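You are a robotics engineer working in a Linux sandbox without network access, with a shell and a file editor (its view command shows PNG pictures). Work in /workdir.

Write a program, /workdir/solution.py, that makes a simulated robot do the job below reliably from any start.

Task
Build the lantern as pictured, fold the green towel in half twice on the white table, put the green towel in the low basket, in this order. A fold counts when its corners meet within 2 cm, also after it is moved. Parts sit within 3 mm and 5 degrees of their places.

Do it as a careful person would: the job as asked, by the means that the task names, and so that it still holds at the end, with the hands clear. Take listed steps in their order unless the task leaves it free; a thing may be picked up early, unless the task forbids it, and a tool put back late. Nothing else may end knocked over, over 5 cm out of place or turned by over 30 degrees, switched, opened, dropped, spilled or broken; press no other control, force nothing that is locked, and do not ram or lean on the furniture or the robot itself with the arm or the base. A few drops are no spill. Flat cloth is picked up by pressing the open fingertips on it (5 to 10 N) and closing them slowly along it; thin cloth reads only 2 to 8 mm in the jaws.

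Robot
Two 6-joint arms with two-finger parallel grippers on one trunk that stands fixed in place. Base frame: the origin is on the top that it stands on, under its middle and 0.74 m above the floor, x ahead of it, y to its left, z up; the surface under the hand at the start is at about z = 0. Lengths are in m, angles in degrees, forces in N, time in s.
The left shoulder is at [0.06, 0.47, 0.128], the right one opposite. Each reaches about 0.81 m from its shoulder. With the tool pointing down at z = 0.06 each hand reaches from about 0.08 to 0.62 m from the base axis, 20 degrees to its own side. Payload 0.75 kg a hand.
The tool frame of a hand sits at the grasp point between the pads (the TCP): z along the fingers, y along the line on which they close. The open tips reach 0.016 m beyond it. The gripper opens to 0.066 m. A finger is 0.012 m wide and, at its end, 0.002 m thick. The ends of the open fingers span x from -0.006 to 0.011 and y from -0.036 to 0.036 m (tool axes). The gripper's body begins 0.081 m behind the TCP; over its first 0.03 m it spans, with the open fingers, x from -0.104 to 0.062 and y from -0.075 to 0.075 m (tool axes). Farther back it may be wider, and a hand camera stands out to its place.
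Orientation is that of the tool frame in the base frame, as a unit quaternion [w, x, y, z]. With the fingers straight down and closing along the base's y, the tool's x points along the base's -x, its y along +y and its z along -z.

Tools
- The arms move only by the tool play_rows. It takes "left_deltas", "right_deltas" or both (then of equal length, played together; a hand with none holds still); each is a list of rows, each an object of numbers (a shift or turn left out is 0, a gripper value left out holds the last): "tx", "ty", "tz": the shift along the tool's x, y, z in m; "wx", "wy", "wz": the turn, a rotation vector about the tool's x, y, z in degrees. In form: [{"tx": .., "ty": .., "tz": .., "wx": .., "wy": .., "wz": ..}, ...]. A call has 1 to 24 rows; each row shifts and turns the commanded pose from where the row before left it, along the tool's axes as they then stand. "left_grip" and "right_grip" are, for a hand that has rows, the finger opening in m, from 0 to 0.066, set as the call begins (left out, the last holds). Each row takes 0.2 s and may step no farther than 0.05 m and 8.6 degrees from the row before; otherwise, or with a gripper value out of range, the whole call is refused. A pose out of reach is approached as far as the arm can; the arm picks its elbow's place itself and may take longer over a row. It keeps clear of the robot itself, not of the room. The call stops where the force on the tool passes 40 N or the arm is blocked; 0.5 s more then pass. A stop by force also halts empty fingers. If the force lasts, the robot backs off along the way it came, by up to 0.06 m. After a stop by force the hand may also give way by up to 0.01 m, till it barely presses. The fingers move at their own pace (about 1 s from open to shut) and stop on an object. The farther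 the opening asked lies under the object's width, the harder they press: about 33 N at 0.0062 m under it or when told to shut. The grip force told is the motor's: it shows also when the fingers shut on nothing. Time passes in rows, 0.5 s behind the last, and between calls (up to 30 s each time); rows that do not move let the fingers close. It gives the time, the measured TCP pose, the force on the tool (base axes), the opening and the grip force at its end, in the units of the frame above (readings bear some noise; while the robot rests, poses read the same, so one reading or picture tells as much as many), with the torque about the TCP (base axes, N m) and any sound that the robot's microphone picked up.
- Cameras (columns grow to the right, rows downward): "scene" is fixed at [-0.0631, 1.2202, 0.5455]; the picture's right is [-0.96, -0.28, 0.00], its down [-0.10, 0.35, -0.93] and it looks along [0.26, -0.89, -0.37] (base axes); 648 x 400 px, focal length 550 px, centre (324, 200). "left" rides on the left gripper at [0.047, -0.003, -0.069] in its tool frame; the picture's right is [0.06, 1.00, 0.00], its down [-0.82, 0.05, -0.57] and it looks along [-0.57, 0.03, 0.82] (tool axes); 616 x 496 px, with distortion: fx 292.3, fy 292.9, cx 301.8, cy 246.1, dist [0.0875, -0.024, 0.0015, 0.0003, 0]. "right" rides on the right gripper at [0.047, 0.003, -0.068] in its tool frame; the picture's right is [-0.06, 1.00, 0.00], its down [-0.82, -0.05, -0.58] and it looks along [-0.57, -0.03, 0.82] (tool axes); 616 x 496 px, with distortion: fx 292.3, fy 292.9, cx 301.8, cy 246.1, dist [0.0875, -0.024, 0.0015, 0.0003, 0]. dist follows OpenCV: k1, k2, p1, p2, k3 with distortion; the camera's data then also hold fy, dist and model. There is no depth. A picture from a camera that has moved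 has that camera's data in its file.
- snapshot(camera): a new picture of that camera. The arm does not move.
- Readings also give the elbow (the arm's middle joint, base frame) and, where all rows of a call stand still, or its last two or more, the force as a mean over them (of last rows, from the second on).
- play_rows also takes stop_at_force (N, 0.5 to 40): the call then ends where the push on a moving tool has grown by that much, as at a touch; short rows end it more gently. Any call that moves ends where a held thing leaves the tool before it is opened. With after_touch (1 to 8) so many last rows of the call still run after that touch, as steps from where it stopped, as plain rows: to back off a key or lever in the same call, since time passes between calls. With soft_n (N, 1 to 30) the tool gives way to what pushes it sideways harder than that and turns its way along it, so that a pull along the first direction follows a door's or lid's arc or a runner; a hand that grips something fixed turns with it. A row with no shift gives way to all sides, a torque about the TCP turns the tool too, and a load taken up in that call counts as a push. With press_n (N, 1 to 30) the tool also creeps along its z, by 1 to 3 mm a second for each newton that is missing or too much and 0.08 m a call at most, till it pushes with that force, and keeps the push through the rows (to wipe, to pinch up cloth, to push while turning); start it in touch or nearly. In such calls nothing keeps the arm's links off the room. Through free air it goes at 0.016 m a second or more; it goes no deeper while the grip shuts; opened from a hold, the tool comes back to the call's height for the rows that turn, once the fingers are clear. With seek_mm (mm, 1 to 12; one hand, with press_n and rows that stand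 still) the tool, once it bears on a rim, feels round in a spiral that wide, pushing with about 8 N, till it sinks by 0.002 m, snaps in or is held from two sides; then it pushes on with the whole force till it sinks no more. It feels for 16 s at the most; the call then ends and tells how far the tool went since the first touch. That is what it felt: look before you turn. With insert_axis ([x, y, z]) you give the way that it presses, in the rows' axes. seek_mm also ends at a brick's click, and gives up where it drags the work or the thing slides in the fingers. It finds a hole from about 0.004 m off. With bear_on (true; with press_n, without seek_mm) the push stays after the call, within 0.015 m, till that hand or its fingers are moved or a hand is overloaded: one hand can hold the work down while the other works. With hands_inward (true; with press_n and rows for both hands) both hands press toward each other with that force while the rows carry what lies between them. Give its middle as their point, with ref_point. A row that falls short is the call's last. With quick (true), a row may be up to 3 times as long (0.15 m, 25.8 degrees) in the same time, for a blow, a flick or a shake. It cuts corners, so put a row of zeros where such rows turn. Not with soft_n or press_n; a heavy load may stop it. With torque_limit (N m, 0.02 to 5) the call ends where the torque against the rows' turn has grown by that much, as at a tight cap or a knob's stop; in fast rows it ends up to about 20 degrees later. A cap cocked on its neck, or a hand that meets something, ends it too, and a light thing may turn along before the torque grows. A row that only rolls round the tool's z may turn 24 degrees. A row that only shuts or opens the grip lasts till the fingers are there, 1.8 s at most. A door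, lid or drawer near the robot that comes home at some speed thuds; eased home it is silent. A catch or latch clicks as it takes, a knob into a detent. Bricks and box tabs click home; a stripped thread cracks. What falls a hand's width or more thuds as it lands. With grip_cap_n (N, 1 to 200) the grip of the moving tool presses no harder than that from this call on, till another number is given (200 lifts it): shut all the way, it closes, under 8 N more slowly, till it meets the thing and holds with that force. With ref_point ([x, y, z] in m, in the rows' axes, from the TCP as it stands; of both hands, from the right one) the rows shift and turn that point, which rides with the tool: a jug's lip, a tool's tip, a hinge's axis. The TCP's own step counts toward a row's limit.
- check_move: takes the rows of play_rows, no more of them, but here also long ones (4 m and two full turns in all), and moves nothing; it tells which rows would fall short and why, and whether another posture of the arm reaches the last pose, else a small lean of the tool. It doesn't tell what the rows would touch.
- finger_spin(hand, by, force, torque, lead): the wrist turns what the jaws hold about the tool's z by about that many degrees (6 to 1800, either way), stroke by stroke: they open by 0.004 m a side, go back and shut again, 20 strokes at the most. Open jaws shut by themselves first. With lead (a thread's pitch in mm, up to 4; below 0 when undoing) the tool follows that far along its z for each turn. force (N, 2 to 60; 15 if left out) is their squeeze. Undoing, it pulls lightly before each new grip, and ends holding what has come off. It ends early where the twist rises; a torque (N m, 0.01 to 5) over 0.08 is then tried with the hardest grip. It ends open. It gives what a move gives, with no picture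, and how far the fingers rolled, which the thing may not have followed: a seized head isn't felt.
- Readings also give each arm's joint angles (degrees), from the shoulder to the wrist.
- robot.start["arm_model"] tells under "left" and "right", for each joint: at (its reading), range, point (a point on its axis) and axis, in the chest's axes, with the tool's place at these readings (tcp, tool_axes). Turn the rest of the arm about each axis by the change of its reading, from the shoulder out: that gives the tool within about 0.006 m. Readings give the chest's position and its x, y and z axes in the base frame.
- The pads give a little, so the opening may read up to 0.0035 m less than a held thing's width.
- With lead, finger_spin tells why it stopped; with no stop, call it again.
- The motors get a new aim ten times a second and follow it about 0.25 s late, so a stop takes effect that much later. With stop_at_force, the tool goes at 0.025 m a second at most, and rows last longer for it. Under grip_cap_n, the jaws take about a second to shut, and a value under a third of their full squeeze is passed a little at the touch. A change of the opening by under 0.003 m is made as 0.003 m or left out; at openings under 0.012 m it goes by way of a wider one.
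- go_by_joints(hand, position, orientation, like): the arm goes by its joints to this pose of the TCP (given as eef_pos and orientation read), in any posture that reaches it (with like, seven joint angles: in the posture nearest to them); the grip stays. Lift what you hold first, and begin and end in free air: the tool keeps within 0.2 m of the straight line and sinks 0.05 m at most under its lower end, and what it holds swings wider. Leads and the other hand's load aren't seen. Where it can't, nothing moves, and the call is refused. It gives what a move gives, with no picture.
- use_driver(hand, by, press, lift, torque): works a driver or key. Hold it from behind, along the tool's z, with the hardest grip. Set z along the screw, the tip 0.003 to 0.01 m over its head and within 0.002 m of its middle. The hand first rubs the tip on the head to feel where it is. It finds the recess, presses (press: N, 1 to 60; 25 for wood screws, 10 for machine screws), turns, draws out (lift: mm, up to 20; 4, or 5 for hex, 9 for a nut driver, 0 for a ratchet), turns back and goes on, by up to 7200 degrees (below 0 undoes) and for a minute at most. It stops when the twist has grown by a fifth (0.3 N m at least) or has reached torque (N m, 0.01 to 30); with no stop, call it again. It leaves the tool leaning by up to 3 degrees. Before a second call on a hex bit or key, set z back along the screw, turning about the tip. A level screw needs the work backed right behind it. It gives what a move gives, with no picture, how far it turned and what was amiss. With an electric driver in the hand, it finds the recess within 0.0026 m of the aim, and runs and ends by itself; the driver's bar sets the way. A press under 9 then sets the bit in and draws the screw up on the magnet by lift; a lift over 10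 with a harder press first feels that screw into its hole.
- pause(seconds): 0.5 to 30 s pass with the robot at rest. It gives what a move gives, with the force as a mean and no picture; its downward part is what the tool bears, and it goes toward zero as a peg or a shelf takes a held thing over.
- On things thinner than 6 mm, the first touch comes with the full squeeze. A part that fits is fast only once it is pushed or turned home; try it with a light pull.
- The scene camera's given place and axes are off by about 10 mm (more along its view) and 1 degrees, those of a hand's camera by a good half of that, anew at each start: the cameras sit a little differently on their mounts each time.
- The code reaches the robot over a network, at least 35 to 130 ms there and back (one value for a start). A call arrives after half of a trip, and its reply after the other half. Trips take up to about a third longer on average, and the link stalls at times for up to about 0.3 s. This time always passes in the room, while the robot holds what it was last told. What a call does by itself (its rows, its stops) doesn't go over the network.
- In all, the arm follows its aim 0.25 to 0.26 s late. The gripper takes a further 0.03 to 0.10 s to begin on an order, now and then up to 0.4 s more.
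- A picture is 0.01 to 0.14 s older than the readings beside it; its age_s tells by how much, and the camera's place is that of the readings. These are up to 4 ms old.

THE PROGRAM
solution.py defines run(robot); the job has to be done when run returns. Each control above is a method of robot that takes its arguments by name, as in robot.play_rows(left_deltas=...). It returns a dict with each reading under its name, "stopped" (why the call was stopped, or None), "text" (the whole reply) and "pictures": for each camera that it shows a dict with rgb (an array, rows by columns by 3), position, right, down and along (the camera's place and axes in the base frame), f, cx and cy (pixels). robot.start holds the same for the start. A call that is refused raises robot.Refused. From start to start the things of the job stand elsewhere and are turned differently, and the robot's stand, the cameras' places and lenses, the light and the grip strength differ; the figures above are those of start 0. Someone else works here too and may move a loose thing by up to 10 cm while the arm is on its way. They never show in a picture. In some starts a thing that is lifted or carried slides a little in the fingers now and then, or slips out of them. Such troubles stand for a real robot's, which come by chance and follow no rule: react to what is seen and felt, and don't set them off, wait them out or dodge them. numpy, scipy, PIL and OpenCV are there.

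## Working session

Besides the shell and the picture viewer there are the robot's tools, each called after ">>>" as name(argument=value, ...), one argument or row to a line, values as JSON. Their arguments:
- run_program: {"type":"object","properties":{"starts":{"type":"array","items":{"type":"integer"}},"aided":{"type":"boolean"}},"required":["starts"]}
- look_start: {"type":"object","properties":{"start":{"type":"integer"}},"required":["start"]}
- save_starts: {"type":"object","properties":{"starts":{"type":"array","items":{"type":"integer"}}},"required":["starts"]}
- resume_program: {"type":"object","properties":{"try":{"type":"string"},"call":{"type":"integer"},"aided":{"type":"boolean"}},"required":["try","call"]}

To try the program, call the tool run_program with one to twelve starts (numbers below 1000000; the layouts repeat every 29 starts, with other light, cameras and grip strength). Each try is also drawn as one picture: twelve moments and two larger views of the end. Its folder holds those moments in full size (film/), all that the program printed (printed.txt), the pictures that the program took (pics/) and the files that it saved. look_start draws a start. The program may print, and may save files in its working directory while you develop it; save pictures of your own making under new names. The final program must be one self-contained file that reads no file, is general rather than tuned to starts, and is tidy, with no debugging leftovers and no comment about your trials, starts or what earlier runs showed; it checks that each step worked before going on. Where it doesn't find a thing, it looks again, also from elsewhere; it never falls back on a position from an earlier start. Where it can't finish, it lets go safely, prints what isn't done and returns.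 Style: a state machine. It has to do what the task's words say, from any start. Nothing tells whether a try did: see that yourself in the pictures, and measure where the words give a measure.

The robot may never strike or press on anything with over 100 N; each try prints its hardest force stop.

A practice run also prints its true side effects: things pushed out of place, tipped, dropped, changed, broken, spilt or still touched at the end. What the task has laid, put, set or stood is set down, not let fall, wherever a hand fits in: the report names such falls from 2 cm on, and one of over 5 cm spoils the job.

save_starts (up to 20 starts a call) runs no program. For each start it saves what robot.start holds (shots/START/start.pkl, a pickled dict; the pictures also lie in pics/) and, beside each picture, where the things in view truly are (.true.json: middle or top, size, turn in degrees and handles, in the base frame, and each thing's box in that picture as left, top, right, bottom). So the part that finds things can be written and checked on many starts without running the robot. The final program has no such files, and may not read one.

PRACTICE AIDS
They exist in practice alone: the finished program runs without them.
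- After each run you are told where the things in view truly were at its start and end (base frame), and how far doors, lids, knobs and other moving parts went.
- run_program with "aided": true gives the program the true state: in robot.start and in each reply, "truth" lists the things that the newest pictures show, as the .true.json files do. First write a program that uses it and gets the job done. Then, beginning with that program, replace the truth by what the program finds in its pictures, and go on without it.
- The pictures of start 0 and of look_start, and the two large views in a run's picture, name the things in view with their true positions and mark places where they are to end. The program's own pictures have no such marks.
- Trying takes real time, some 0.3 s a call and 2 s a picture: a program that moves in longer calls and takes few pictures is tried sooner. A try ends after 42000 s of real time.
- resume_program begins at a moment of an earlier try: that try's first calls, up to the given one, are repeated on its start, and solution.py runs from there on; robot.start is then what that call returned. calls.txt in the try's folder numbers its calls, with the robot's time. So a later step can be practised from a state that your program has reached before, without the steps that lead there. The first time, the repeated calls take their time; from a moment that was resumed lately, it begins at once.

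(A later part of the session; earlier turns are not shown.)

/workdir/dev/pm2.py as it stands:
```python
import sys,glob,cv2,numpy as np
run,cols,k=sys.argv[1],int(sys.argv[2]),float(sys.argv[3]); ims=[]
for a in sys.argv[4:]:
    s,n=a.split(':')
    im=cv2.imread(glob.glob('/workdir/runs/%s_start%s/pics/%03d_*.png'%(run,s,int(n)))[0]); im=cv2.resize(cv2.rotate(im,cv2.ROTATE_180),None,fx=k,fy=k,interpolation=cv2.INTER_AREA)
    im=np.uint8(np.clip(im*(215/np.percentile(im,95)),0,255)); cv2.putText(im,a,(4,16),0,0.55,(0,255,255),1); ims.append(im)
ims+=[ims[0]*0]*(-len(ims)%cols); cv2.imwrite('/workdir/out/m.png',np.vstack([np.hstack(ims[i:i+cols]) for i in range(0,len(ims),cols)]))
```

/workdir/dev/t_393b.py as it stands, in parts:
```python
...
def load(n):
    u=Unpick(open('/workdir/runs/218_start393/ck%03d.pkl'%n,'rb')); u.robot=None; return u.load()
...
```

View /workdir/runs/239_start469/film.png

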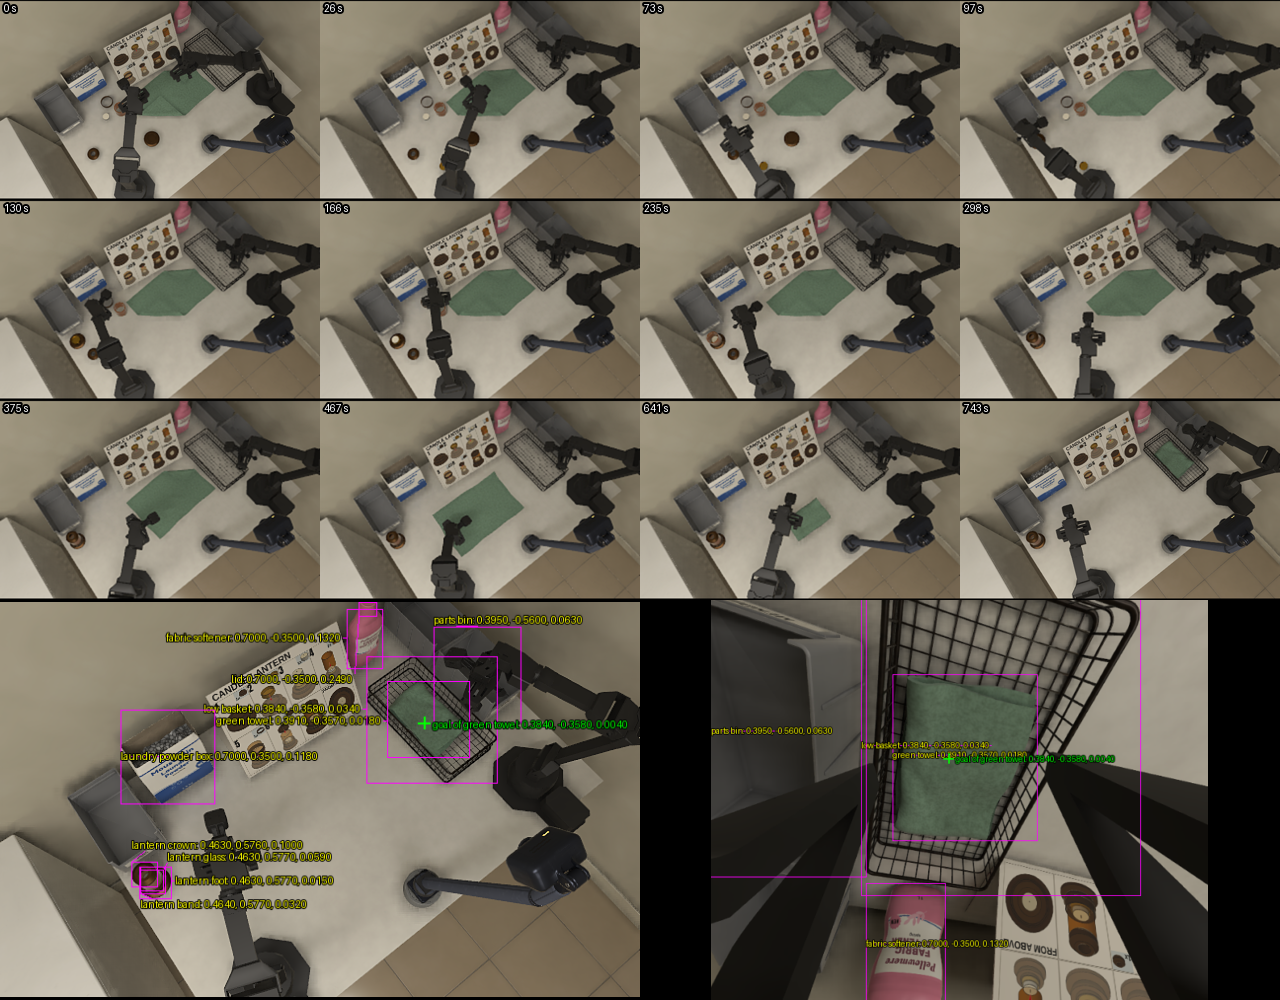

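```bash
cd /workdir && sed -n 60,135p runs/239_start469/calls.txt | cut -c1-200; cat runs/239_start469/pics/100_left.json 2>/dev/null | head -40; ls runs/239_start469/pics | grep png | tr '\n' ' '
```

```text
60 107.0 s play_rows
61 109.0 s play_rows
62 110.6 s play_rows
63 110.7 s snapshot
64 113.0 s play_rows
65 115.4 s play_rows
66 115.5 s snapshot
67 118.0 s play_rows
68 118.1 s snapshot
69 120.9 s play_rows
70 121.9 s play_rows
71 122.7 s play_rows
72 124.1 s play_rows
73 127.0 s play_rows
74 127.0 s snapshot
75 129.8 s play_rows
76 130.1 s snapshot
77 133.3 s play_rows
78 133.4 s snapshot
79 135.1 s play_rows
80 137.5 s play_rows
81 138.9 s play_rows
82 139.0 s snapshot
83 141.3 s play_rows
84 143.3 s play_rows
85 143.4 s snapshot
86 145.6 s play_rows
87 145.7 s snapshot
88 148.8 s play_rows
89 150.0 s play_rows
90 150.9 s play_rows
91 152.3 s play_rows
92 155.2 s play_rows
93 155.3 s snapshot
94 159.5 s play_rows
95 159.6 s snapshot
96 162.5 s play_rows
97 162.6 s snapshot
98 165.9 s play_rows
99 166.0 s snapshot
100 168.7 s play_rows
101 170.7 s play_rows
102 172.1 s play_rows
103 172.2 s snapshot
104 174.4 s play_rows
105 176.6 s play_rows
106 176.7 s snapshot
107 179.2 s play_rows
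108 179.3 s snapshot
109 182.2 s play_rows
110 183.2 s play_rows
111 184.1 s play_rows
112 185.5 s play_rows
113 188.3 s play_rows
114 188.4 s snapshot
115 191.8 s play_rows
116 192.0 s snapshot
117 195.2 s play_rows
118 195.3 s snapshot
119 197.6 s play_rows
120 199.8 s play_rows
121 202.6 s play_rows
122 204.0 s play_rows
123 205.4 s play_rows
124 206.7 s play_rows
125 208.5 s play_rows
126 209.3 s play_rows
127 210.1 s play_rows
128 211.3 s play_rows
129 212.5 s play_rows
130 213.7 s play_rows
131 217.3 s play_rows
132 219.8 s play_rows
133 219.9 s snapshot
134 223.1 s play_rows
135 223.2 s snapshot
000_left.png 000_right.png 000_scene.png 003_left.png 006_left.png 008_left.png 010_left.png 013_left.png 015_left.png 018_left.png 020_left.png 024_left.png 026_left.png 030_right.png 033_right.png 035_right.png 038_right.png 042_right.png 044_right.png 047_right.png 051_left.png 054_left.png 058_left.png 063_left.png 069_left.png 071_left.png 074_left.png 078_left.png 082_left.png 084_left.png 091_left.png 094_left.png 096_left.png 101_left.png 104_left.png 107_left.png 114_left.png 116_left.png 118_left.png 121_left.png 125_left.png 129_left.png 131_left.png 138_left.png 140_left.png 142_left.png 159_left.png 162_left.png 168_left.png 172_left.png 174_left.png 184_left.png 187_left.png 189_left.png 195_left.png 199_left.png 201_left.png 207_left.png 211_right.png 213_right.png 215_right.png 217_right.png 221_left.png 224_right.png 226_right.png 231_left.png 257_right.png 260_left.png 263_right.png 265_right.png 268_right.png 288_right.png 291_left.png 295_right.png 297_right.png 313_left.png 316_right.png 319_left.png 321_right.png 336_left.png 348_right.png 349_left.png 357_left.png 361_right.png 364_right.png 366_left.png 369_right.png 370_right.png 373_left.png 390_left.png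 396_left.png 400_right.png 404_left.png 407_right.png 408_right.png 410_right.png 411_right.png 414_left.png 417_left.png 420_right.png 422_right.png 453_right.png 456_right.png 464_right.png 466_right.png 468_right.png 469_right.png 
```

```bash
cd /workdir && sed -n 1,535p solution.py
```

```text
"""Builds the candle lantern, folds the green towel twice and lays it in the low basket.

Both arms read their own place a few degrees wrong, so each one first calibrates itself
from what its hand camera sees. A state machine (class Job) then does the steps in order
and checks each of them by eye or by touch before it goes on.
"""
import cv2
import numpy as np
from scipy.optimize import least_squares
from scipy.spatial.transform import Rotation

MM = 0.001
UP = np.array([0.0, 0.0, 1.0])


class Trouble(Exception):
    """A step has not worked; the state machine decides what follows."""


class Slip(Trouble):
    """What the fingers held has left them."""


class Jam(Trouble):
    """A hand has met too much force."""


# ---------------------------------------------------------------- geometry

def unit(v):
    return v / np.maximum(np.linalg.norm(v, axis=-1, keepdims=True), 1e-12)


def length(v):
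    return float(np.linalg.norm(v))


def at_height(xy, z):
    return np.array([xy[0], xy[1], z])


def heading(v):
    return float(np.degrees(np.arctan2(v[1], v[0])))


def direction(degrees):
    return np.array([np.cos(np.radians(degrees)), np.sin(np.radians(degrees)), 0.0])


def wrapped(degrees):
    return (degrees + 180) % 360 - 180


def about_y(degrees):
    c, s = np.cos(np.radians(degrees)), np.sin(np.radians(degrees))
    return np.array([[c, 0, s], [0, 1, 0], [-s, 0, c]])


def about_z(degrees):
    c, s = np.cos(np.radians(degrees)), np.sin(np.radians(degrees))
    return np.array([[c, -s, 0], [s, c, 0], [0, 0, 1]])


def turned(vector):
    """Rotation matrix of a rotation vector in degrees."""
    return cv2.Rodrigues(np.radians(np.asarray(vector, float)))[0]


def turn_of(R):
    """Rotation vector in degrees of a rotation matrix."""
    return np.degrees(Rotation.from_matrix(R).as_rotvec())


def tipped(axis):
    """The least rotation that takes the upright to this axis."""
    return turned(direction(heading(axis) + 90) * np.degrees(np.arctan2(length(axis[:2]), axis[2])))


def hand_axes(yaw, lean=0.0):
    """Fingers down, the camera looking toward `yaw`, the tips leaning that way by `lean`."""
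    return about_z(yaw) @ about_y(180 - lean)


class Pose:
    def __init__(self, p=(0, 0, 0), R=None):
        self.p = np.array(p, float)
        self.R = np.eye(3) if R is None else R

    @staticmethod
    def of(vector):
        """From a shift in mm and a rotation vector in degrees."""
        return Pose(np.asarray(vector[:3]) * MM, turned(vector[3:]))

    def __mul__(self, other):
        return Pose(self.p + self.R @ other.p, self.R @ other.R)

    def inverse(self):
        return Pose(-self.p @ self.R, self.R.T)

    def outward(self, points):
        return points @ self.R.T + self.p

    def inward(self, points):
        return (points - self.p) @ self.R

    def shifted(self, shift):
        return Pose(self.p + shift, self.R)

    def toward(self, other, share):
        return Pose(self.p + (other.p - self.p) * share, self.R @ turned(turn_of(self.R.T @ other.R) * share))

    def tilt(self):
        return float(np.degrees(np.arccos(np.clip(self.R[2, 2], -1, 1))))


# ---------------------------------------------------------------- pictures

def sample(image, pixels):
    pixels = np.asarray(pixels, np.float32)
    if pixels.ndim == 2:
        return sample(image, pixels[:, None])[:, 0]
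    return cv2.remap(image, pixels[..., 0], pixels[..., 1], cv2.INTER_LINEAR, borderMode=cv2.BORDER_REPLICATE)


def blurred(image, sigma):
    return cv2.GaussianBlur(image, (0, 0), sigma)


def disc(radius):
    return cv2.getStructuringElement(cv2.MORPH_ELLIPSE, (2 * radius + 1, 2 * radius + 1))


def find_steps(image, pixels, normals, mix, reach):
    """The clearest rise of a mix of colours along each normal: its place, and its slope against the darker side."""
    steps = np.arange(-reach - 2.5, reach + 2.51, 0.5)
    profile = (sample(image, pixels[:, None] + normals[:, None] * steps[:, None]) * mix[..., None, :]).sum(2)
    rise = profile[:, 5:-3] - profile[:, 3:-5]
    before, peak, after = rise[:, :-2], rise[:, 1:-1], rise[:, 2:]
    darker = np.minimum(np.abs(profile[:, :-10]), np.abs(profile[:, 10:]))
    contrast = peak / (darker + 0.02) * ((peak >= before) & (peak >= after))
    offset = steps[5:-5] + 0.25 * (before - after) / np.minimum(before - 2 * peak + after, -1e-9)
    best = np.arange(len(pixels)), contrast.argmax(1)
    return pixels + normals * np.clip(offset[best], -reach, reach)[:, None], contrast[best]


# Outline of a finger as its camera sees it (mm, tool frame, y from the pad outward):
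# the far edge, the end and the near edge.
FINGER_EDGES = np.array([[[-20.56, 4.87, -33.32], [-1.90, -0.36, 16.0]],
                         [[-1.48, -0.14, 16.0], [6.24, -0.10, 16.0]],
                         [[7.20, 4.14, 13.89], [16.44, 20.54, -28.34]]])


def finger_points(points, side, opening):
    return (np.asarray(points) * MM + [0, opening / 2, 0]) * [1, side, 1]


class View:
    """A picture of a hand camera, with the readings that tell where it was taken from."""

    def __init__(self, picture, arm):
        self.arm, self.joints, self.opening = arm, arm.joints, arm.opening
        self.focal = np.array([picture["f"], picture["fy"]])
        self.centre = np.array([picture["cx"], picture["cy"]]) - 0.5
        self.lens = np.array(picture["dist"], float)
        self.light = blurred((picture["rgb"].astype(np.float32) / 255) ** 2.2, 0.7)
        self.height, self.width = self.light.shape[:2]
        self.white = np.median(self.light[self.light[..., 1] >= np.percentile(self.light[..., 1], 85)], axis=0)
        self.light /= self.white
        coolness = np.clip(blurred((self.light[..., 2] + 0.03) / (self.light[..., 0] + 0.03), 0.7), 0.6, 1.05) ** 3
        self.channels = np.dstack([self.light, coolness])
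        self.place()

    def place(self):
        """Takes the camera's pose and the fingers' outline from the arm's present calibration."""
        self.tool = self.arm.true_pose(self.joints)
        self.camera = self.tool * self.arm.mount
        far, _, near = FINGER_EDGES
        outline = np.array([far[0] + (far[0] - far[1]) * 0.6, far[1], near[0] + [-1, -4.5, 3], near[1],
                            near[1] + [4, 15, -6], near[1] + [4, 70, -6], [-20, 70, -50]])
        outline = np.vstack([np.linspace(a, b, 8) for a, b in zip(outline, np.roll(outline, -1, 0))])
        fingers = np.zeros((self.height, self.width), np.uint8)
        for side in (1, -1):
            points = self.arm.mount.inward(finger_points(outline, side, self.opening))
            cv2.fillPoly(fingers, [np.int32(self.pixels(points))], 1)
        self.clear = 1 - cv2.dilate(fingers, disc(5)).astype(np.float32)
        self.clear[:3] = self.clear[-3:] = self.clear[:, :3] = self.clear[:, -3:] = 0

    def pixels(self, points):
        """Pixels of points in the camera's frame."""
        depth = np.maximum(points[..., 2], 1e-3)
        x, y = np.clip(points[..., 0] / depth, -4, 4), np.clip(points[..., 1] / depth, -4, 4)
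        k1, k2, p1, p2, k3 = self.lens
        r2 = np.minimum(x * x + y * y, 2.2)
        gain = 1 + r2 * (k1 + r2 * (k2 + r2 * k3))
        bent = [x * gain + 2 * p1 * x * y + p2 * (r2 + 2 * x * x), y * gain + p1 * (r2 + 2 * y * y) + 2 * p2 * x * y]
        return np.stack(bent, -1) * self.focal + self.centre

    def project(self, points):
        return self.pixels(self.camera.inward(points))

    def shows(self, pixels):
        return sample(self.clear, pixels) > 0.99

    def from_above(self, chart, z=0.0):
        """The picture laid on the level z as a chart, and where that is valid."""
        pixels = self.project(chart.points(z))
        return sample(self.light, pixels), self.shows(pixels)


class Chart:
    """A grid on the table; rows run along x, columns along y."""

    def __init__(self, low, high, step):
        self.low, self.step = np.array(low[:2], float), step
        self.shape = tuple(np.ceil((np.array(high[:2]) - self.low) / step).astype(int))

    def points(self, z=0.0):
        xy = self.place(np.moveaxis(np.indices(self.shape), 0, -1))
        return np.dstack([xy, np.full(self.shape, z)])

    def place(self, cells):
        return self.low + np.asarray(cells) * self.step

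    def cell(self, points):
        return (np.asarray(points)[..., :2] - self.low) / self.step

    def lookup(self, image, points):
        return sample(image.astype(np.float32), self.cell(points)[..., ::-1])


def find_mount(views, nominal):
    """Where the camera sits on the hand, from the outline of the open fingers."""
    view = views[0]
    image = np.mean([v.light for v in views], axis=0)

    def outline(start):
        shares = [np.linspace(start, 0.94, 24), np.linspace(0.25, 0.75, 6), np.linspace(0.06, 1 - start, 24)]
        points = np.vstack([a + (b - a) * s[:, None] for (a, b), s in zip(FINGER_EDGES, shares)])
        ahead = points + np.vstack([np.tile(unit(b - a), (len(s), 1)) for (a, b), s in zip(FINGER_EDGES, shares)])
        both = [np.vstack([finger_points(p, side, view.opening) for side in (1, -1)]) for p in (points, ahead)]
        return both[0], both[1], np.repeat([1, -1], len(points))[:, None]

    def mount(error):
        return Pose(nominal.p + error[:3] * MM, turned(error[3:]) @ nominal.R)

    def drawn(error, points, ahead, sides):
        pixels = view.pixels(mount(error).inward(points))
        along = unit(view.pixels(mount(error).inward(ahead)) - pixels)
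        return pixels, along[:, ::-1] * [1, -1] * sides

    shifts = np.mgrid[-22:23:2, -16:17:2, -22:23:2].reshape(3, -1).T
    tips = outline(0.45)
    normals = drawn(np.zeros(6), *tips)[1]
    pixels = view.pixels(nominal.inward(tips[0][None] - shifts[:, None] * MM))
    bright = blurred(np.clip(image[..., 1] / 0.25, 0, 1), 2.5)
    score = (sample(bright, pixels + 5 * normals) - sample(bright, pixels - 5 * normals)).mean(1)
    error = np.r_[shifts[score.argmax()], 0.0, 0.0, 0.0]
    for start, reach in ((0.45, 9), (0.25, 6), (0.06, 4), (0.06, 2)):
        edges = outline(start)
        pixels, normals = drawn(error, *edges)
        found, contrast = find_steps(image, pixels, normals, np.full(3, 1 / 3), reach)
        good = (contrast > 0.4) & (found > 3).all(1) & (found < [view.width - 4, view.height - 4]).all(1)

        def misfit(e):
            gaps = ((drawn(e, *edges)[0] - found) * normals).sum(1)
            return np.r_[gaps[good] / 0.6, e[:3] / 8, e[3:] / 0.7]

        fit = least_squares(misfit, error, loss="cauchy")
        error = fit.x
    if (np.abs(fit.fun[:-6]) < 1).sum() < 55:
        raise Trouble("the fingers do not stand out in the pictures")
    return mount(error)


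# ---------------------------------------------------------------- arms

UPPER_ARM, FOREARM, HAND = np.array([0.05955, 0.0, 0.3]), 0.3, 0.1998
JOINT_LIMITS = np.array([[-172, -100, 22, -100, 12, -170], [172, 67, 174, 100, 122, 170]])
ELBOW_LIMIT = -0.575                                       # there may be a wall on the right
FRICTION = np.array([0.17, 0.17, 0.4, 0.2, 0.22, 0.15])    # how far each joint trails its command, degrees
SHOULDER_FRICTION, SHOULDER_SAG = 1.1, 2.45                # more of it, and sag, for each metre of reach
STILL = dict.fromkeys(("tx", "ty", "tz", "wx", "wy", "wz"), 0.0)
OPEN = 0.066
TIPS = np.array([0.0025, 0.0, 0.016])                      # between the fingertips, tool frame


def tips_at(point, R):
    return Pose(point - R @ TIPS, R)


class Arm:
    """One arm: its kinematics, its calibration and its moves. Poses are true poses unless named otherwise."""

    def __init__(self, rig, side):
        self.rig, self.side = rig, side
        start = rig.robot.start
        self.shoulder = np.add(start["arm_model"][side]["point"][1], start["chest position"])
        self.errors = np.zeros(12)         # joint offsets; shift and turn of the hand on the wrist (mm, degrees)
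        self.tint = np.ones(3)             # the white table as this hand's camera shows it
        self.read(start)
        picture = start["pictures"][side]
        axes = Rotation.from_matrix(np.c_[picture["right"], picture["down"], picture["along"]]).as_matrix()
        self.mount = self.read_pose.inverse() * Pose(picture["position"], axes)
        self.restart()

    def read(self, reply):
        w, x, y, z = reply[self.side + "_orientation"]
        self.read_pose = Pose(reply[self.side + "_eef_pos"], Rotation.from_quat([x, y, z, w]).as_matrix())
        self.joints = self.solve(self.read_pose, stretch=True)
        self.opening = reply[self.side + "_gripper_width"]

    def chain(self, joints):
        upper = about_z(joints[0]) @ about_y(joints[1])
        fore = upper @ about_y(joints[2])
        R = fore @ about_z(joints[3]) @ about_y(joints[4]) @ about_z(joints[5])
        return Pose(self.shoulder + upper @ UPPER_ARM + fore[:, 2] * FOREARM + R[:, 2] * HAND, R)

    def solve(self, pose, stretch=False):
        """Joint angles, elbow up, for a pose as the arm reads it; None beyond its reach."""
        wrist = pose.p - pose.R[:, 2] * HAND - self.shoulder
        upper, skew = length(UPPER_ARM), np.arctan2(UPPER_ARM[0], UPPER_ARM[2])
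        cosine = (wrist @ wrist - upper ** 2 - FOREARM ** 2) / (2 * upper * FOREARM)
        if abs(cosine) > 1 and not stretch:
            return None
        bend = np.arccos(np.clip(cosine, -1, 1))
        lift = (np.arctan2(length(wrist[:2]), wrist[2]) - skew
                - np.arctan2(FOREARM * np.sin(bend), upper + FOREARM * np.cos(bend)))
        waist, lift, elbow = heading(wrist), np.degrees(lift), np.degrees(bend + skew)
        M = (about_z(waist) @ about_y(lift + elbow)).T @ pose.R
        return np.array([waist, lift, elbow, heading(M[:, 2]), np.degrees(np.arccos(np.clip(M[2, 2], -1, 1))),
                         heading([-M[2, 0], M[2, 1]])])

    def true_pose(self, joints, errors=None):
        errors = self.errors if errors is None else errors
        return self.chain(joints + errors[:6]) * Pose.of(errors[6:])

    def joints_for(self, pose, margin=0.0):
        """The readings at which the hand truly has this pose; None where it cannot."""
        joints = self.solve(pose * Pose.of(self.errors[6:]).inverse())
        if joints is None:
            return None
        joints = joints - self.errors[:6]
        elbow = self.shoulder + about_z(joints[0]) @ about_y(joints[1]) @ UPPER_ARM
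        free = (JOINT_LIMITS[0] + margin < joints).all() and (joints < JOINT_LIMITS[1] - margin).all() and elbow[1] > ELBOW_LIMIT
        return joints if free else None

    def reaches(self, *poses):
        return all(self.joints_for(pose) is not None for pose in poses)

    @property
    def pose(self):
        return self.true_pose(self.joints)

    @property
    def tips(self):
        return self.pose.outward(TIPS)

    @property
    def target(self):
        return self.true_pose(self.aim)

    def bearing(self, point):
        return heading(np.asarray(point)[:2] - self.shoulder[:2])

    def needs(self, pose):
        joints = self.joints_for(pose)
        if joints is None:
            raise Trouble(f"the {self.side} hand cannot reach {pose.p.round(3)}")
        return joints

    def meets_robot(self, *poses):
        """Whether the arm would meet the robot's body on the straight way through these poses."""
        stops = [self.read_pose] + [self.chain(self.needs(pose)) for pose in poses]
        steps = [start.inverse() * end for start, end in zip(stops, stops[1:])]
        rows = [dict(zip(STILL, map(float, np.r_[step.p, turn_of(step.R)]))) for step in steps]
        return "would meet" in self.rig.robot.check_move(**{self.side + "_deltas": rows})["text"]

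    def swing(self, pose, start=None):
        """Joint angles, row by row, of an arc about the shoulder to this pose."""
        start, goal = self.aim if start is None else start, self.needs(pose)
        first, last = (self.chain(np.r_[0, q[1:]]).p - self.shoulder for q in (start, goal))
        travel = length(last - first) + np.radians(abs(goal[0] - start[0])) * max(first[0], last[0])
        turn = np.abs(goal - start)
        spin = abs(goal[0] - start[0] - goal[5] + start[5]) + turn[3] + abs((goal - start)[[1, 2, 4]].sum())
        count = int(max(travel / 0.04, spin / 7.5, turn.max() / 12)) + 1
        path = []
        for share in np.linspace(0, 1, count + 1)[1:-1]:
            joints = start + (goal - start) * share
            place = self.shoulder + about_z(joints[0]) @ (first + (last - first) * share)
            path.append(self.solve(Pose(place, self.chain(joints).R), stretch=True))
        return path + [goal]

    def line(self, *poses, step=0.02, start=None):
        """Joint angles, row by row, of straight lines through these poses."""
        start, path = start or self.target, []
        for pose in poses:
            count = int(max(length(pose.p - start.p) / step, length(turn_of(start.R.T @ pose.R)) / 7.5)) + 1
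            path += [self.needs(start.toward(pose, (i + 1) / count)) for i in range(count)]
            start = pose
        return path

    def rows_to(self, joints):
        """Rows to these joint angles; the command leads each joint by its friction."""
        reach = length((self.chain(joints).p - self.shoulder)[:2])
        friction = FRICTION + np.eye(6)[1] * SHOULDER_FRICTION * reach
        self.lead = np.clip(self.lead + 8 * (joints - self.aim), -friction, friction)
        self.aim = joints
        start, goal = self.command, self.chain(joints + self.lead - np.eye(6)[1] * SHOULDER_SAG * (reach - 0.24))
        whole = start.inverse() * goal
        count = int(max(length(whole.p) / 0.049, length(turn_of(whole.R)) / 8.5)) + 1
        rows = []
        for i in range(count):
            pose = start.toward(goal, (i + 1) / count)
            step = self.command.inverse() * pose
            shift, turn = step.p.round(4), turn_of(step.R).round(2)       # as finely as the robot takes them
            rows.append(dict(zip(STILL, map(float, np.r_[shift, turn]))))
            self.command = self.command * Pose(shift, turned(turn))
        return rows

    def restart(self):
        """After a stop the robot's command starts afresh from where the hand is."""
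        self.command, self.aim, self.lead, self.trust = self.read_pose, self.joints, np.zeros(6), 1.0

    def follow_press(self):
        """A call with a set push moves the command along the fingers, to somewhat beyond the touch."""
        along = self.read_pose.R[:, 2]
        self.command = self.command.shifted(along * ((self.read_pose.p - self.chain(self.aim).p) @ along + 0.01))
        self.aim, self.trust = self.joints, 1.0

    def learn(self):
        """A hand that has come to rest off its aim in free air tells where the command really is."""
        aim = self.chain(self.aim)
        self.command = aim.toward(self.read_pose, self.trust) * aim.inverse() * self.command
        self.trust = max(0.5, self.trust * 0.7)

    def play(self, path, grip=None, **options):
        return self.rig.play({self: path}, {self: grip}, **options)

    def go(self, pose, grip=None):
        return self.play(self.swing(pose), grip)

    def move(self, *poses, step=0.02, **options):
        return self.play(self.line(*poses, step=step), **options)

    def hold_still(self, rows, grip=None, **options):
        return self.play([None] * rows, grip, free=False, **options)

    def above(self, pose, height):
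        """The pose with the fingertips raised to this height, drawn in or out where the reach ends."""
        lifted = pose.shifted(UP * max(0.0, height - pose.outward(TIPS)[2]))
        for inward in sorted(np.arange(-0.06, 0.2, 0.01), key=abs) if lifted.p[2] > pose.p[2] else []:
            drawn_in = lifted.shifted(-direction(self.bearing(pose.p)) * inward)
            if self.reaches(drawn_in) and self.needs(drawn_in)[2] > 32:
                return drawn_in
        return pose

    def rise(self, height):
        """Rows that bring the fingertips up to this height."""
        start = self.target
        top = self.above(start, height)
        return self.line(top, step=0.03) if top.p[2] > start.p[2] + 0.005 else []

    def travel(self, pose, height, grip=None):
        """Goes to a pose with the fingertips at least this high on the way."""
        above = self.above(pose, height)
        path = self.rise(height)
        path += self.swing(above, start=path[-1] if path else None)
        if above.p[2] > pose.p[2]:
            path += self.line(pose, step=0.025, start=above)
        return self.play(path, grip)

    def ease_down(self, pose, drop):
        """Rows that come straight down onto a pose; each joint ends from the same side every time."""
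        top, start = pose.shifted(UP * drop), self.target
        path = self.line(start.shifted(UP * max(0.0, top.p[2] - start.p[2])), top, step=0.008)
        side = np.where(self.needs(pose) - path[-1] < -0.02, -1, 1)
        return path + [path[-1] - side * [0.3, 0, 0, 0.5, 0, 0], path[-1], path[-1]] + self.line(pose, step=0.002, start=top)

    def look(self):
        return View(self.rig.robot.snapshot(camera=self.side)["pictures"][self.side], self)

    def get_to_know_camera(self, views):
        self.mount = find_mount(views, self.mount)
        self.tint = np.median([view.white / view.white[1] for view in views], axis=0)

    def viewpoint(self, place, spot, twist=0.0):
        """The hand at `place` with `spot` in the part of the picture that the fingers leave free."""
        sight = spot - place - UP * 0.06
        lean = np.degrees(np.arctan2(length(sight[:2]) + 0.04, -sight[2])) - 24
        return Pose(place, turned(unit(sight) * twist) @ hand_axes(heading(sight), lean))


class Rig:
    """Both arms and the calls that move them."""

    def __init__(self, robot):
        self.robot = robot
        self.left, self.right = Arm(self, "left"), Arm(self, "right")

    def play(self, paths, grips, free=True, **options):
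        """Plays paths of joint angles together; None is a row that stands still."""
        todo = {arm: list(path) for arm, path in paths.items()}
        while any(todo.values()):
            rows = {arm: [] for arm in todo}
            while any(todo.values()) and max(map(len, rows.values())) < 21:
                for arm, path in todo.items():
                    joints = path.pop(0) if path else None
                    rows[arm] += [STILL] if joints is None else arm.rows_to(joints)
                for some in rows.values():
                    some += [STILL] * (max(map(len, rows.values())) - len(some))
            call = {arm.side + "_deltas": some for arm, some in rows.items()}
            call.update({arm.side + "_grip": float(np.clip(grip, 0, OPEN)) for arm, grip in grips.items() if grip is not None})
            reply = self.robot.play_rows(**call, **options)
            self.left.read(reply)
            self.right.read(reply)
            cut_short = reply["stopped"] or any("out of reach" in key for key in reply)
            for arm in todo:
                if cut_short:
                    arm.restart()
                elif "press_n" in options:
                    arm.follow_press()
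                elif free and not any(todo.values()):
                    arm.learn()
            if reply["stopped"] and "stop_at_force" not in options:
                reason = reply["stopped"].split(";")[0]
                raise (Slip if "left the tool" in reason else Jam if "force" in reason else Trouble)(reason)
            if cut_short:
                break
        return reply


# ---------------------------------------------------------------- finding the lantern's parts

class Shape:
    """A part as a solid of revolution. Walls and rims are (radius, height) in mm; a negative radius faces inward."""
```

```bash
cd /workdir && cat > dev/chk_parts.py <<'E'
import glob,json,cv2,numpy as np
feet={'238_start462':(.443,.452),'238_start463':(.468,.477),'238_start464':(.435,.453),'238_start465':(.329,.429),'238_start466':(.453,.481),
'238_start467':(.406,.418),'239_start468':(.331,.43),'239_start469':(.463,.577),'239_start470':(.328,.491),'239_start471':(.378,.42)}
rows=[]
for run,f in feet.items():
    P=np.array([*f,0.035]); L=[]
    for j in sorted(glob.glob(f'runs/{run}/pics/*_left.json')):
        d=json.load(open(j)); r=P-np.array(d['position']); c=np.array([r@d['right'],r@d['down'],r@d['along']])
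        px=c[:2]/c[2]*d['f']+[d['cx'],d['cy']]
        L.append((j,int(j.split('/')[-1][:3])>50 and np.hypot(*r[:2])<0.105 and c[2]>0 and abs(px[0]-305)<75,px,c[2]))
    ims=[]
    for a,b in zip(L,L[1:]):
        if a[1] and not b[1]:
            im=cv2.imread(a[0][:-4]+'png'); h=int(0.062*292/a[3])
            im=cv2.resize(cv2.getRectSubPix(im,(2*h,2*h),tuple(map(float,a[2]))),(210,210))
            im=np.uint8(255*(im/255.)**0.65); cv2.putText(im,run[-3:]+':'+a[0].split('/')[-1][:3],(3,14),0,.45,(0,255,255),1); ims.append(im)
    ims=ims[1:4]; ims+=[np.zeros((210,210,3),np.uint8)]*(3-len(ims)); rows.append(np.hstack(ims))
cv2.imwrite('out/parts.png',np.hstack([np.vstack(rows[:5]),np.vstack(rows[5:])]))
E
python3 dev/chk_parts.py
```

```text
(no output)
```

View /workdir/out/parts.png

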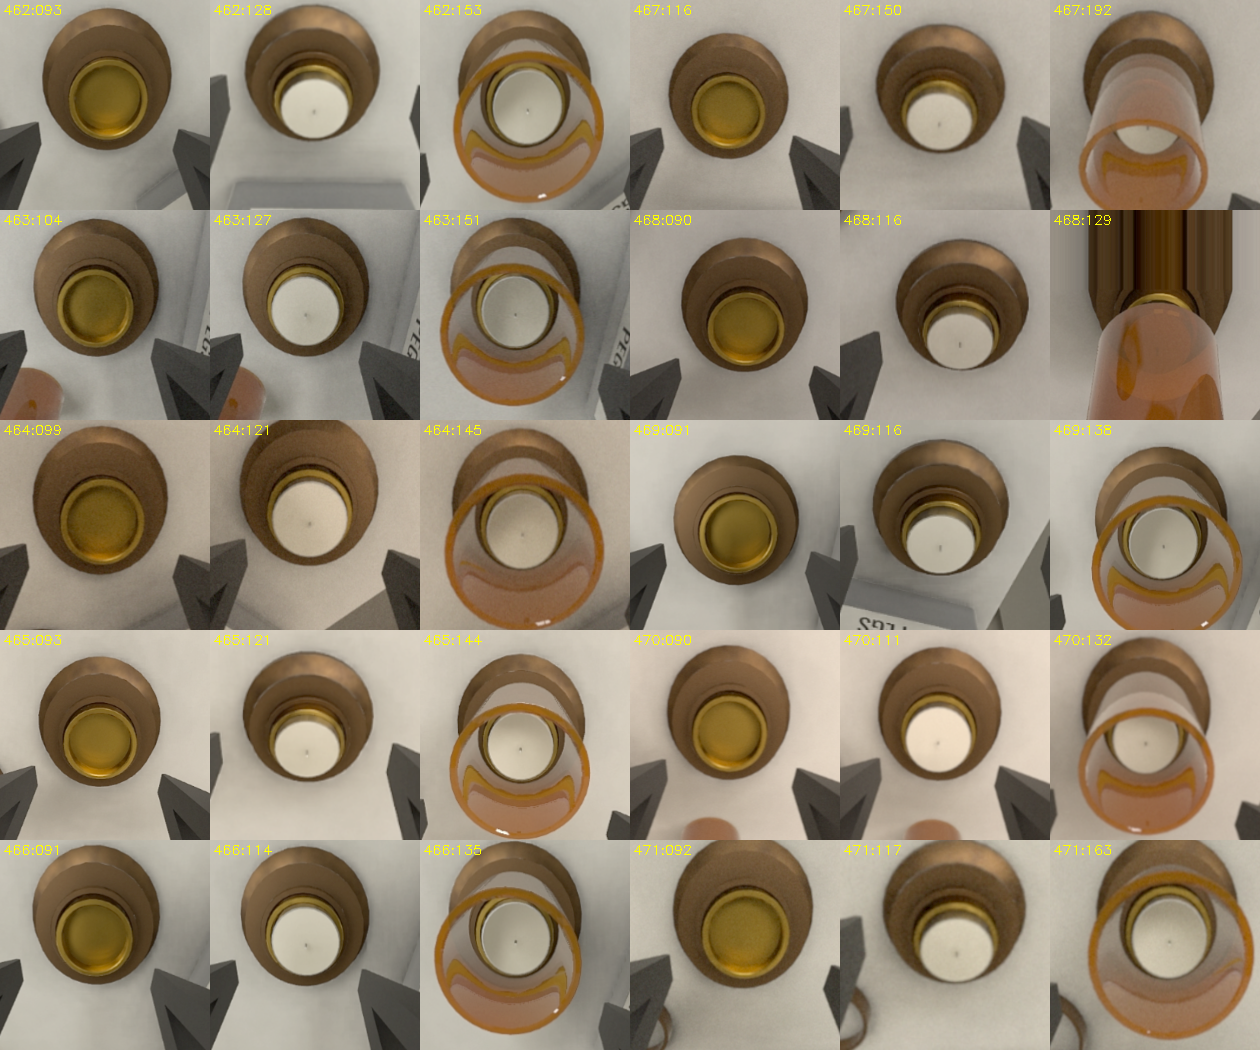

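```bash
cd /workdir && cmp solution.py runs/239_start471/solution.py && cmp solution.py runs/238_start462/solution.py && echo same; grep -n -E "press_n|stop_at_force|follow_press|\.tint|import |open\(|truth|TODO|start [0-9]|trial|earlier" solution.py; grep -n -E "= (self\.)?(arm|rig)\.(play|move|go|travel|hold_still)\(" solution.py; cat src/60_cloth.py
```

```text
same
7:import cv2
8:import numpy as np
9:from scipy.optimize import least_squares
10:from scipy.spatial.transform import Rotation
299:        self.tint = np.ones(3)             # the white table as this hand's camera shows it
424:    def follow_press(self):
484:        self.tint = np.median([view.white / view.white[1] for view in views], axis=0)
520:                elif "press_n" in options:
521:                    arm.follow_press()
524:            if reply["stopped"] and "stop_at_force" not in options:
1352:    light = light * view.white / view.white[1] / view.arm.tint + 0.002


# ---------------------------------------------------------------- finding the towel and the basket

LAYER = 0.005                              # what each layer of the towel adds to its height


def level(layers):
    """Height of the uppermost of so many layers."""
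    return layers * LAYER - 0.002


def cloth_from_above(view, chart, z):
    """On a chart: how much each place looks like the towel, its brightness, and where the view shows it."""
    light, valid = view.from_above(chart, z)
    light = light * view.white / view.white[1] / view.arm.tint + 0.002
    green = np.log(light[..., 1] / light[..., 0]) + 0.5 * np.log(light[..., 1] / light[..., 2])
    return np.float32(np.clip((green - 0.15) / 0.25, 0, 1)), np.float32(np.log(light[..., 1] + 0.01)), np.float32(valid)


def slid(image, cells):
    """The image as it is so many cells farther on."""
    return cv2.warpAffine(image, np.float32([[1, 0, -cells[1]], [0, 1, -cells[0]]]), image.shape[::-1])


def line_mean(image, along, start, end):
    """The mean of an image along a line from each of its cells."""
    half = int(max(abs(start), abs(end))) + 1
    kernel = np.zeros((2 * half + 1, 2 * half + 1), np.float32)
    np.add.at(kernel, tuple(np.int32(np.round(half + np.outer(along[:2], np.linspace(start, end, 200))))), 1 / 200)
    return cv2.filter2D(image, -1, kernel, borderType=cv2.BORDER_CONSTANT)


class Corner:
    """A corner of the cloth, with the heading from its tip into the cloth."""

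    def __init__(self, tip, inward):
        self.tip, self.inward = np.array(tip, float), inward

    def inset(self, depth):
        return self.tip + direction(self.inward) * depth


def find_corner(view, guess, slack, uppermost=True):
    """The corner near a guess: that of the uppermost layer, whose edges cast thin shadows, or that of the outline."""
    step, side_length = MM, 0.06
    chart = Chart(guess.tip - slack - side_length - 0.02, guess.tip + slack + side_length + 0.02, step)
    green, bright, valid = cloth_from_above(view, chart, guess.tip[2])
    scores, headings = [], []
    for side in (1, -1):
        angles, rays = guess.inward + side * 45 + np.arange(-24, 25, 3), []
        for angle in angles:
            along, out = direction(angle), direction(angle + side * 90) * MM / step
            greens, brights = (line_mean(image, along, -0.004 / step, 0.004 / step) for image in (green, bright))
            inside, outside = slid(greens, -2.5 * out), slid(greens, 2.5 * out)
            edge = inside - outside
            if uppermost:
                shadow = slid(brights, 2 * out)
                depth = np.minimum(slid(brights, -2 * out), slid(brights, 11 * out) + 0.02) - shadow
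                edge = 0.6 * edge + inside * outside * depth / (np.abs(depth) + 0.08)
            shown = np.float32(slid(valid, -6 * out) + slid(valid, 11 * out) > 1.99)
            total, count = (line_mean(np.float32(image), along, 0.003 / step, side_length / step) for image in (edge * shown, shown))
            rays.append(total / (count + 0.15) * 1.15 - 0.003 * abs(angle - angles.mean()))
        scores.append(np.max(rays, axis=0))
        headings.append(angles[np.argmax(rays, axis=0)])
    away = np.linalg.norm(chart.points(guess.tip[2]) - guess.tip, axis=2) / slack
    merit = np.where((away < 1) & (valid > 0), scores[0] + scores[1] + 0.5 * np.minimum(*scores) - 0.15 * away, -1)
    cell = np.unravel_index(merit.argmax(), merit.shape)
    score = min(scores[0][cell], scores[1][cell])
    note("corner", chart.place(cell) / MM, headings[0][cell], headings[1][cell], "%.2f %.2f" % (scores[0][cell], scores[1][cell]))
    if merit[cell] < 0 or score < 0.38:
        return None
    return Corner(at_height(chart.place(cell), guess.tip[2]), (headings[0][cell] + headings[1][cell]) / 2)


def ledge_width(view, frame, side, z):
    """How far the uppermost layer ends short of the outline on one side of a corner, by the innermost shadow of an edge."""
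    chart = Chart(frame.p - 0.09, frame.p + 0.09, MM)
    green, bright, _ = cloth_from_above(view, chart, z)
    inward, beside, shadows = np.arange(-0.008, 0.045, MM), np.arange(0.012, 0.06, MM), []
    for skew in range(-12, 13, 3):
        lines = frame.outward(direction(0) * inward[:, None, None] + direction(skew + 90 * side) * beside[:, None])
        greens, brights = (chart.lookup(image, lines).mean(1) for image in (green, bright))
        shadows.append((brights[5:] - brights[1:-4]) * (greens[:-5] > 0.8))
    shadow = np.max(shadows, axis=0)
    edges = [i for i in np.flatnonzero(shadow > max(0.2, 0.55 * shadow.max())) if shadow[i] == shadow[max(i - 4, 0):i + 5].max()]
    return inward[3 + edges[-1]] if edges else 0.0


class Spread:
    """The towel's outline in some views, and the four-sided figure that it fills or would fill if it lay open."""

    def __init__(self, views, z):
        self.chart = chart = Chart((0.0, -0.62), (0.72, 0.62), 0.002)
        seen, green = np.zeros((2, *chart.shape))
        for view in views:
            cloth, _, valid = cloth_from_above(view, chart, z)
            weight = valid * (view.camera.p[2] / np.sum((chart.points() - view.camera.p) ** 2, axis=2)) ** 2
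            seen, green = seen + weight, green + weight * cloth
        mask = cv2.morphologyEx(np.uint8(green > 0.5 * seen), cv2.MORPH_OPEN, disc(2))
        _, labels, stats, _ = cv2.connectedComponentsWithStats(mask)
        areas = np.r_[0, stats[1:, cv2.CC_STAT_AREA]] * chart.step ** 2
        self.mask, self.area, self.z = np.uint8(labels == areas.argmax()), areas.max(), z
        cells = max(cv2.findContours(self.mask, cv2.RETR_EXTERNAL, cv2.CHAIN_APPROX_NONE)[0], key=len)[:, 0, ::-1]
        self.rim = chart.place(cells)
        self.unseen = self.rim[cv2.erode(np.uint8(seen > 0), disc(3))[tuple(cells.T)] == 0]

    def measure(self):
        """Finds the corners, the middle, the heading of the sides that run away from the robot, and the size."""
        self.corners = self.four_sides(self.z)
        for corner in self.corners:
            outermost = self.rim[(self.rim @ direction(corner.inward)[:2]).argmin()]
            if self.flap(corner) is None and length(outermost - corner.tip[:2]) < 0.035:
                corner.tip = at_height(outermost, self.z) - direction(corner.inward) * 0.003
        a, b, c, d = (at_height(corner.tip, 0) for corner in self.corners)
        self.middle, self.turn = (a + b + c + d) / 4, heading(b + c - a - d + np.cross(c + d - a - b, UP))
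        self.depth, self.width = length(b + c - a - d) / 2, length(c + d - a - b) / 2
        return self

    def leading_spot(self, way, margin):
        """The place on the towel that lies foremost when it slides this way, a margin inside its rim."""
        inside = cv2.distanceTransform(self.mask, cv2.DIST_L2, 5) * self.chart.step
        spots = self.middle + unit(way) * np.arange(0, 0.3, 0.005)[:, None]
        return spots[np.flatnonzero(np.r_[True, self.chart.lookup(inside, spots)[1:] >= margin]).max()]

    def four_sides(self, z):
        """The corners in turn: near right, far right, far left, near left."""
        tangents = np.roll(self.rim, -6, 0) - np.roll(self.rim, 6, 0)
        facing = np.degrees(np.arctan2(tangents[:, 1], tangents[:, 0])) - 90
        turn = max(range(-44, 46), key=lambda t: np.exp(-(((facing - t + 45) % 90 - 45) / 8) ** 2).sum() * (1 - abs(t) / 200))
        sides = []
        for nominal in turn + np.array([180, 270, 0, 90]):
            lines = []
            for angle in nominal + np.arange(-18, 19):
                normal = direction(angle)[:2]
                offsets = self.rim[np.abs(wrapped(facing - angle)) < 25] @ normal
                support = (np.abs(offsets - offsets[:, None]) < 0.003).sum(1)
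                lines += [(support.max(), angle, offsets[support == support.max()].mean())] if len(offsets) else []
            if not lines:
                raise Trouble("the towel's outline has no four sides")
            sides.append(max(lines)[1:])
        return [Corner(at_height(np.linalg.solve([direction(a)[:2], direction(b)[:2]], [s, t]), z), a + wrapped(b - a) / 2 + 180)
                for (a, s), (b, t) in zip(sides, sides[1:] + sides[:1])]

    def flap(self, corner):
        """Where a corner should lie that has been turned over onto the towel; None if it lies out flat."""
        nearest = self.rim[np.linalg.norm(self.rim - corner.tip[:2], axis=1).argmin()]
        if length(nearest - corner.tip[:2]) < 0.025:
            return None
        crease = self.rim[np.linalg.norm(self.rim - nearest, axis=1) < 0.7 * length(nearest - corner.tip[:2])]
        normal = at_height(np.linalg.svd(crease - crease.mean(0), full_matrices=False)[2][1], 0)
        depth = (at_height(crease.mean(0), 0) - corner.tip) @ normal
        tip = corner.tip + normal * 2 * depth
        return Corner(at_height(tip, level(2)), 2 * heading(normal) + 180 - corner.inward)


class Basket:
    """The low wire basket: the middle of its floor and the heading of its long sides."""

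    LENGTH, WIDTH, HEIGHT = 0.368, 0.188, 0.068    # of its rim
    FLOOR = 0.005

    def __init__(self, middle, turn):
        self.frame, self.middle, self.turn = Pose(middle, about_z(turn)), middle, turn

    def clearance(self, points):
        beyond = np.abs(self.frame.inward(points)) - [self.LENGTH / 2, self.WIDTH / 2, self.HEIGHT]
        return np.where(beyond.max(1) > 0, np.linalg.norm(np.maximum(beyond, 0), axis=1), beyond.max(1)).min()

    def overstep(self, points):
        """How far beyond its walls those of the points lie that are lower than its rim."""
        beyond = np.abs(self.frame.inward(points)) - [self.LENGTH / 2, self.WIDTH / 2, self.HEIGHT]
        return beyond[beyond[:, 2] < 0.003, :2].max()


def find_basket(views, near, sides_needed, turns=np.arange(-90, 90, 1.5)):
    """The basket near a place, by the dark wire of its rim; None unless so many of its sides show."""
    chart = Chart(near - 0.42, near + 0.42, 0.003)
    wire, seen = np.zeros((2, *chart.shape), np.float32)
    for view in views:
        light, valid = view.from_above(chart, Basket.HEIGHT)
        bright = np.log(light[..., 1] + 0.02)
        valid = cv2.erode(np.uint8(valid & ~(cv2.morphologyEx(np.uint8(is_green(light)), cv2.MORPH_OPEN, disc(3)) > 0)), disc(2))
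        wire += valid * np.clip(cv2.morphologyEx(bright, cv2.MORPH_BLACKHAT, disc(3)), 0, 1.2) * np.clip(1.5 - 5 * light[..., 1], 0, 1)
        seen += valid
    shown = np.float32(seen > 0)
    wire = blurred(wire / np.maximum(seen, 1), 0.6)
    best = (0.0, None, None)
    for turn in turns:
        sides = []
        for angle, long, apart in ((turn, Basket.LENGTH, Basket.WIDTH), (turn + 90, Basket.WIDTH, Basket.LENGTH)):
            half, out = (long / 2 - 0.015) / chart.step, direction(angle + 90) / chart.step
            total, count = (line_mean(image, direction(angle), -half, half) for image in (wire, shown))
            line = total / (count + 0.1)
            sides += [slid(line, out * way * apart / 2) - 0.5 * slid(line, out * way * (apart / 2 + 0.009)) for way in (1, -1)]
        merit = np.mean(sides, axis=0) + np.sort(sides, axis=0)[-sides_needed]
        if merit.max() > best[0]:
            cell = np.unravel_index(merit.argmax(), merit.shape)
            best = (merit.max(), Basket(at_height(chart.place(cell), 0), turn), sorted(side[cell] for side in sides))
    note("basket", best[1] and best[1].middle / MM, best[1] and best[1].turn, np.array(best[2] or [0]) * 100)
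    return best[1] if best[1] and best[2][-sides_needed] > 0.3 else None
```

```bash
cd /workdir && ls runs/239_start470/pics | grep png | sed -n 45,90p | tr '\n' ' '
```

```text
136_left.png 147_left.png 149_left.png 159_left.png 162_left.png 175_left.png 178_left.png 191_left.png 193_left.png 201_left.png 203_left.png 215_left.png 217_left.png 226_left.png 228_left.png 238_left.png 240_left.png 250_left.png 252_left.png 263_left.png 265_left.png 272_left.png 276_left.png 278_left.png 287_left.png 289_left.png 291_left.png 298_left.png 300_left.png 303_left.png 309_left.png 312_right.png 314_right.png 316_right.png 320_left.png 323_right.png 325_right.png 327_right.png 331_left.png 355_right.png 358_left.png 361_right.png 363_right.png 365_right.png 384_right.png 388_left.png 
```

```bash
cd /workdir && python3 dev/pm2.py 239 4 0.52 470:136 470:149 470:162 470:178 470:193 470:203 470:217 470:228 470:240 470:252 470:265 470:272; sed -n 128,262p runs/239_start470/calls.txt | tr '\n' ';' | sed 's/ s play_rows/ p/g; s/ s snapshot/ SNAP/g'
```

```text
128 203.2 p;129 204.0 p;130 205.2 p;131 208.8 p;132 211.0 p;133 211.0 SNAP;134 214.2 p;135 214.3 SNAP;136 216.5 p;137 218.7 p;138 220.8 p;139 223.0 p;140 225.8 p;141 227.8 p;142 228.5 p;143 229.3 p;144 230.4 p;145 234.0 p;146 236.2 p;147 236.3 SNAP;148 239.5 p;149 239.5 SNAP;150 241.7 p;151 243.9 p;152 246.5 p;153 247.4 p;154 248.4 p;155 249.4 p;156 251.1 p;157 251.9 p;158 253.1 p;159 256.6 p;160 259.0 p;161 259.1 SNAP;162 262.3 p;163 262.4 SNAP;164 265.0 p;165 266.7 p;166 267.5 p;167 268.7 p;168 272.2 p;169 275.2 p;170 275.3 SNAP;171 278.6 p;172 278.6 SNAP;173 280.8 p;174 283.0 p;175 285.2 p;176 287.9 p;177 289.9 p;178 290.7 p;179 291.8 p;180 295.4 p;181 297.6 p;182 297.6 SNAP;183 300.8 p;184 300.9 SNAP;185 303.7 p;186 305.7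 p;187 308.1 p;188 308.8 p;189 310.0 p;190 313.8 p;191 315.8 p;192 315.8 SNAP;193 319.0 p;194 319.1 SNAP;195 321.3 p;196 323.5 p;197 326.0 p;198 328.0 p;199 328.8 p;200 329.9 p;201 333.5 p;202 336.0 p;203 336.1 SNAP;204 339.3 p;205 339.3 SNAP;206 341.5 p;207 343.7 p;208 346.5 p;209 348.4 p;210 349.2 p;211 350.4 p;212 353.9 p;213 356.3 p;214 356.4 SNAP;215 359.6 p;216 359.6 SNAP;217 361.8 p;218 364.5 p;219 366.3 p;220 367.0 p;221 368.2 p;222 369.4 p;223 370.5 p;224 374.1 p;225 377.7 p;226 377.8 SNAP;227 381.0 p;228 381.0 SNAP;229 383.2 p;230 385.8 p;231 387.0 p;232 387.9 p;233 389.7 p;234 391.3 p;235 391.3 SNAP;236 396.1 p;237 397.9 p;238 398.0 SNAP;239 400.4 p;240 400.4 SNAP;241 403.1 p;242 407.9 p;243 409.1 p;244 409.9 p;245 411.0 p;246 414.6 p;247 417.4 p;248 417.4 SNAP;249 420.9 p;250 421.0 SNAP;251 424.2 p;252 424.2 SNAP;253 426.4 p;254 428.6 p;255 430.8 p;256 433.1 p;257 435.1 p;258 436.4 p;259 436.5 SNAP;260 438.9 p;261 438.9 SNAP;262 441.4 p;
```

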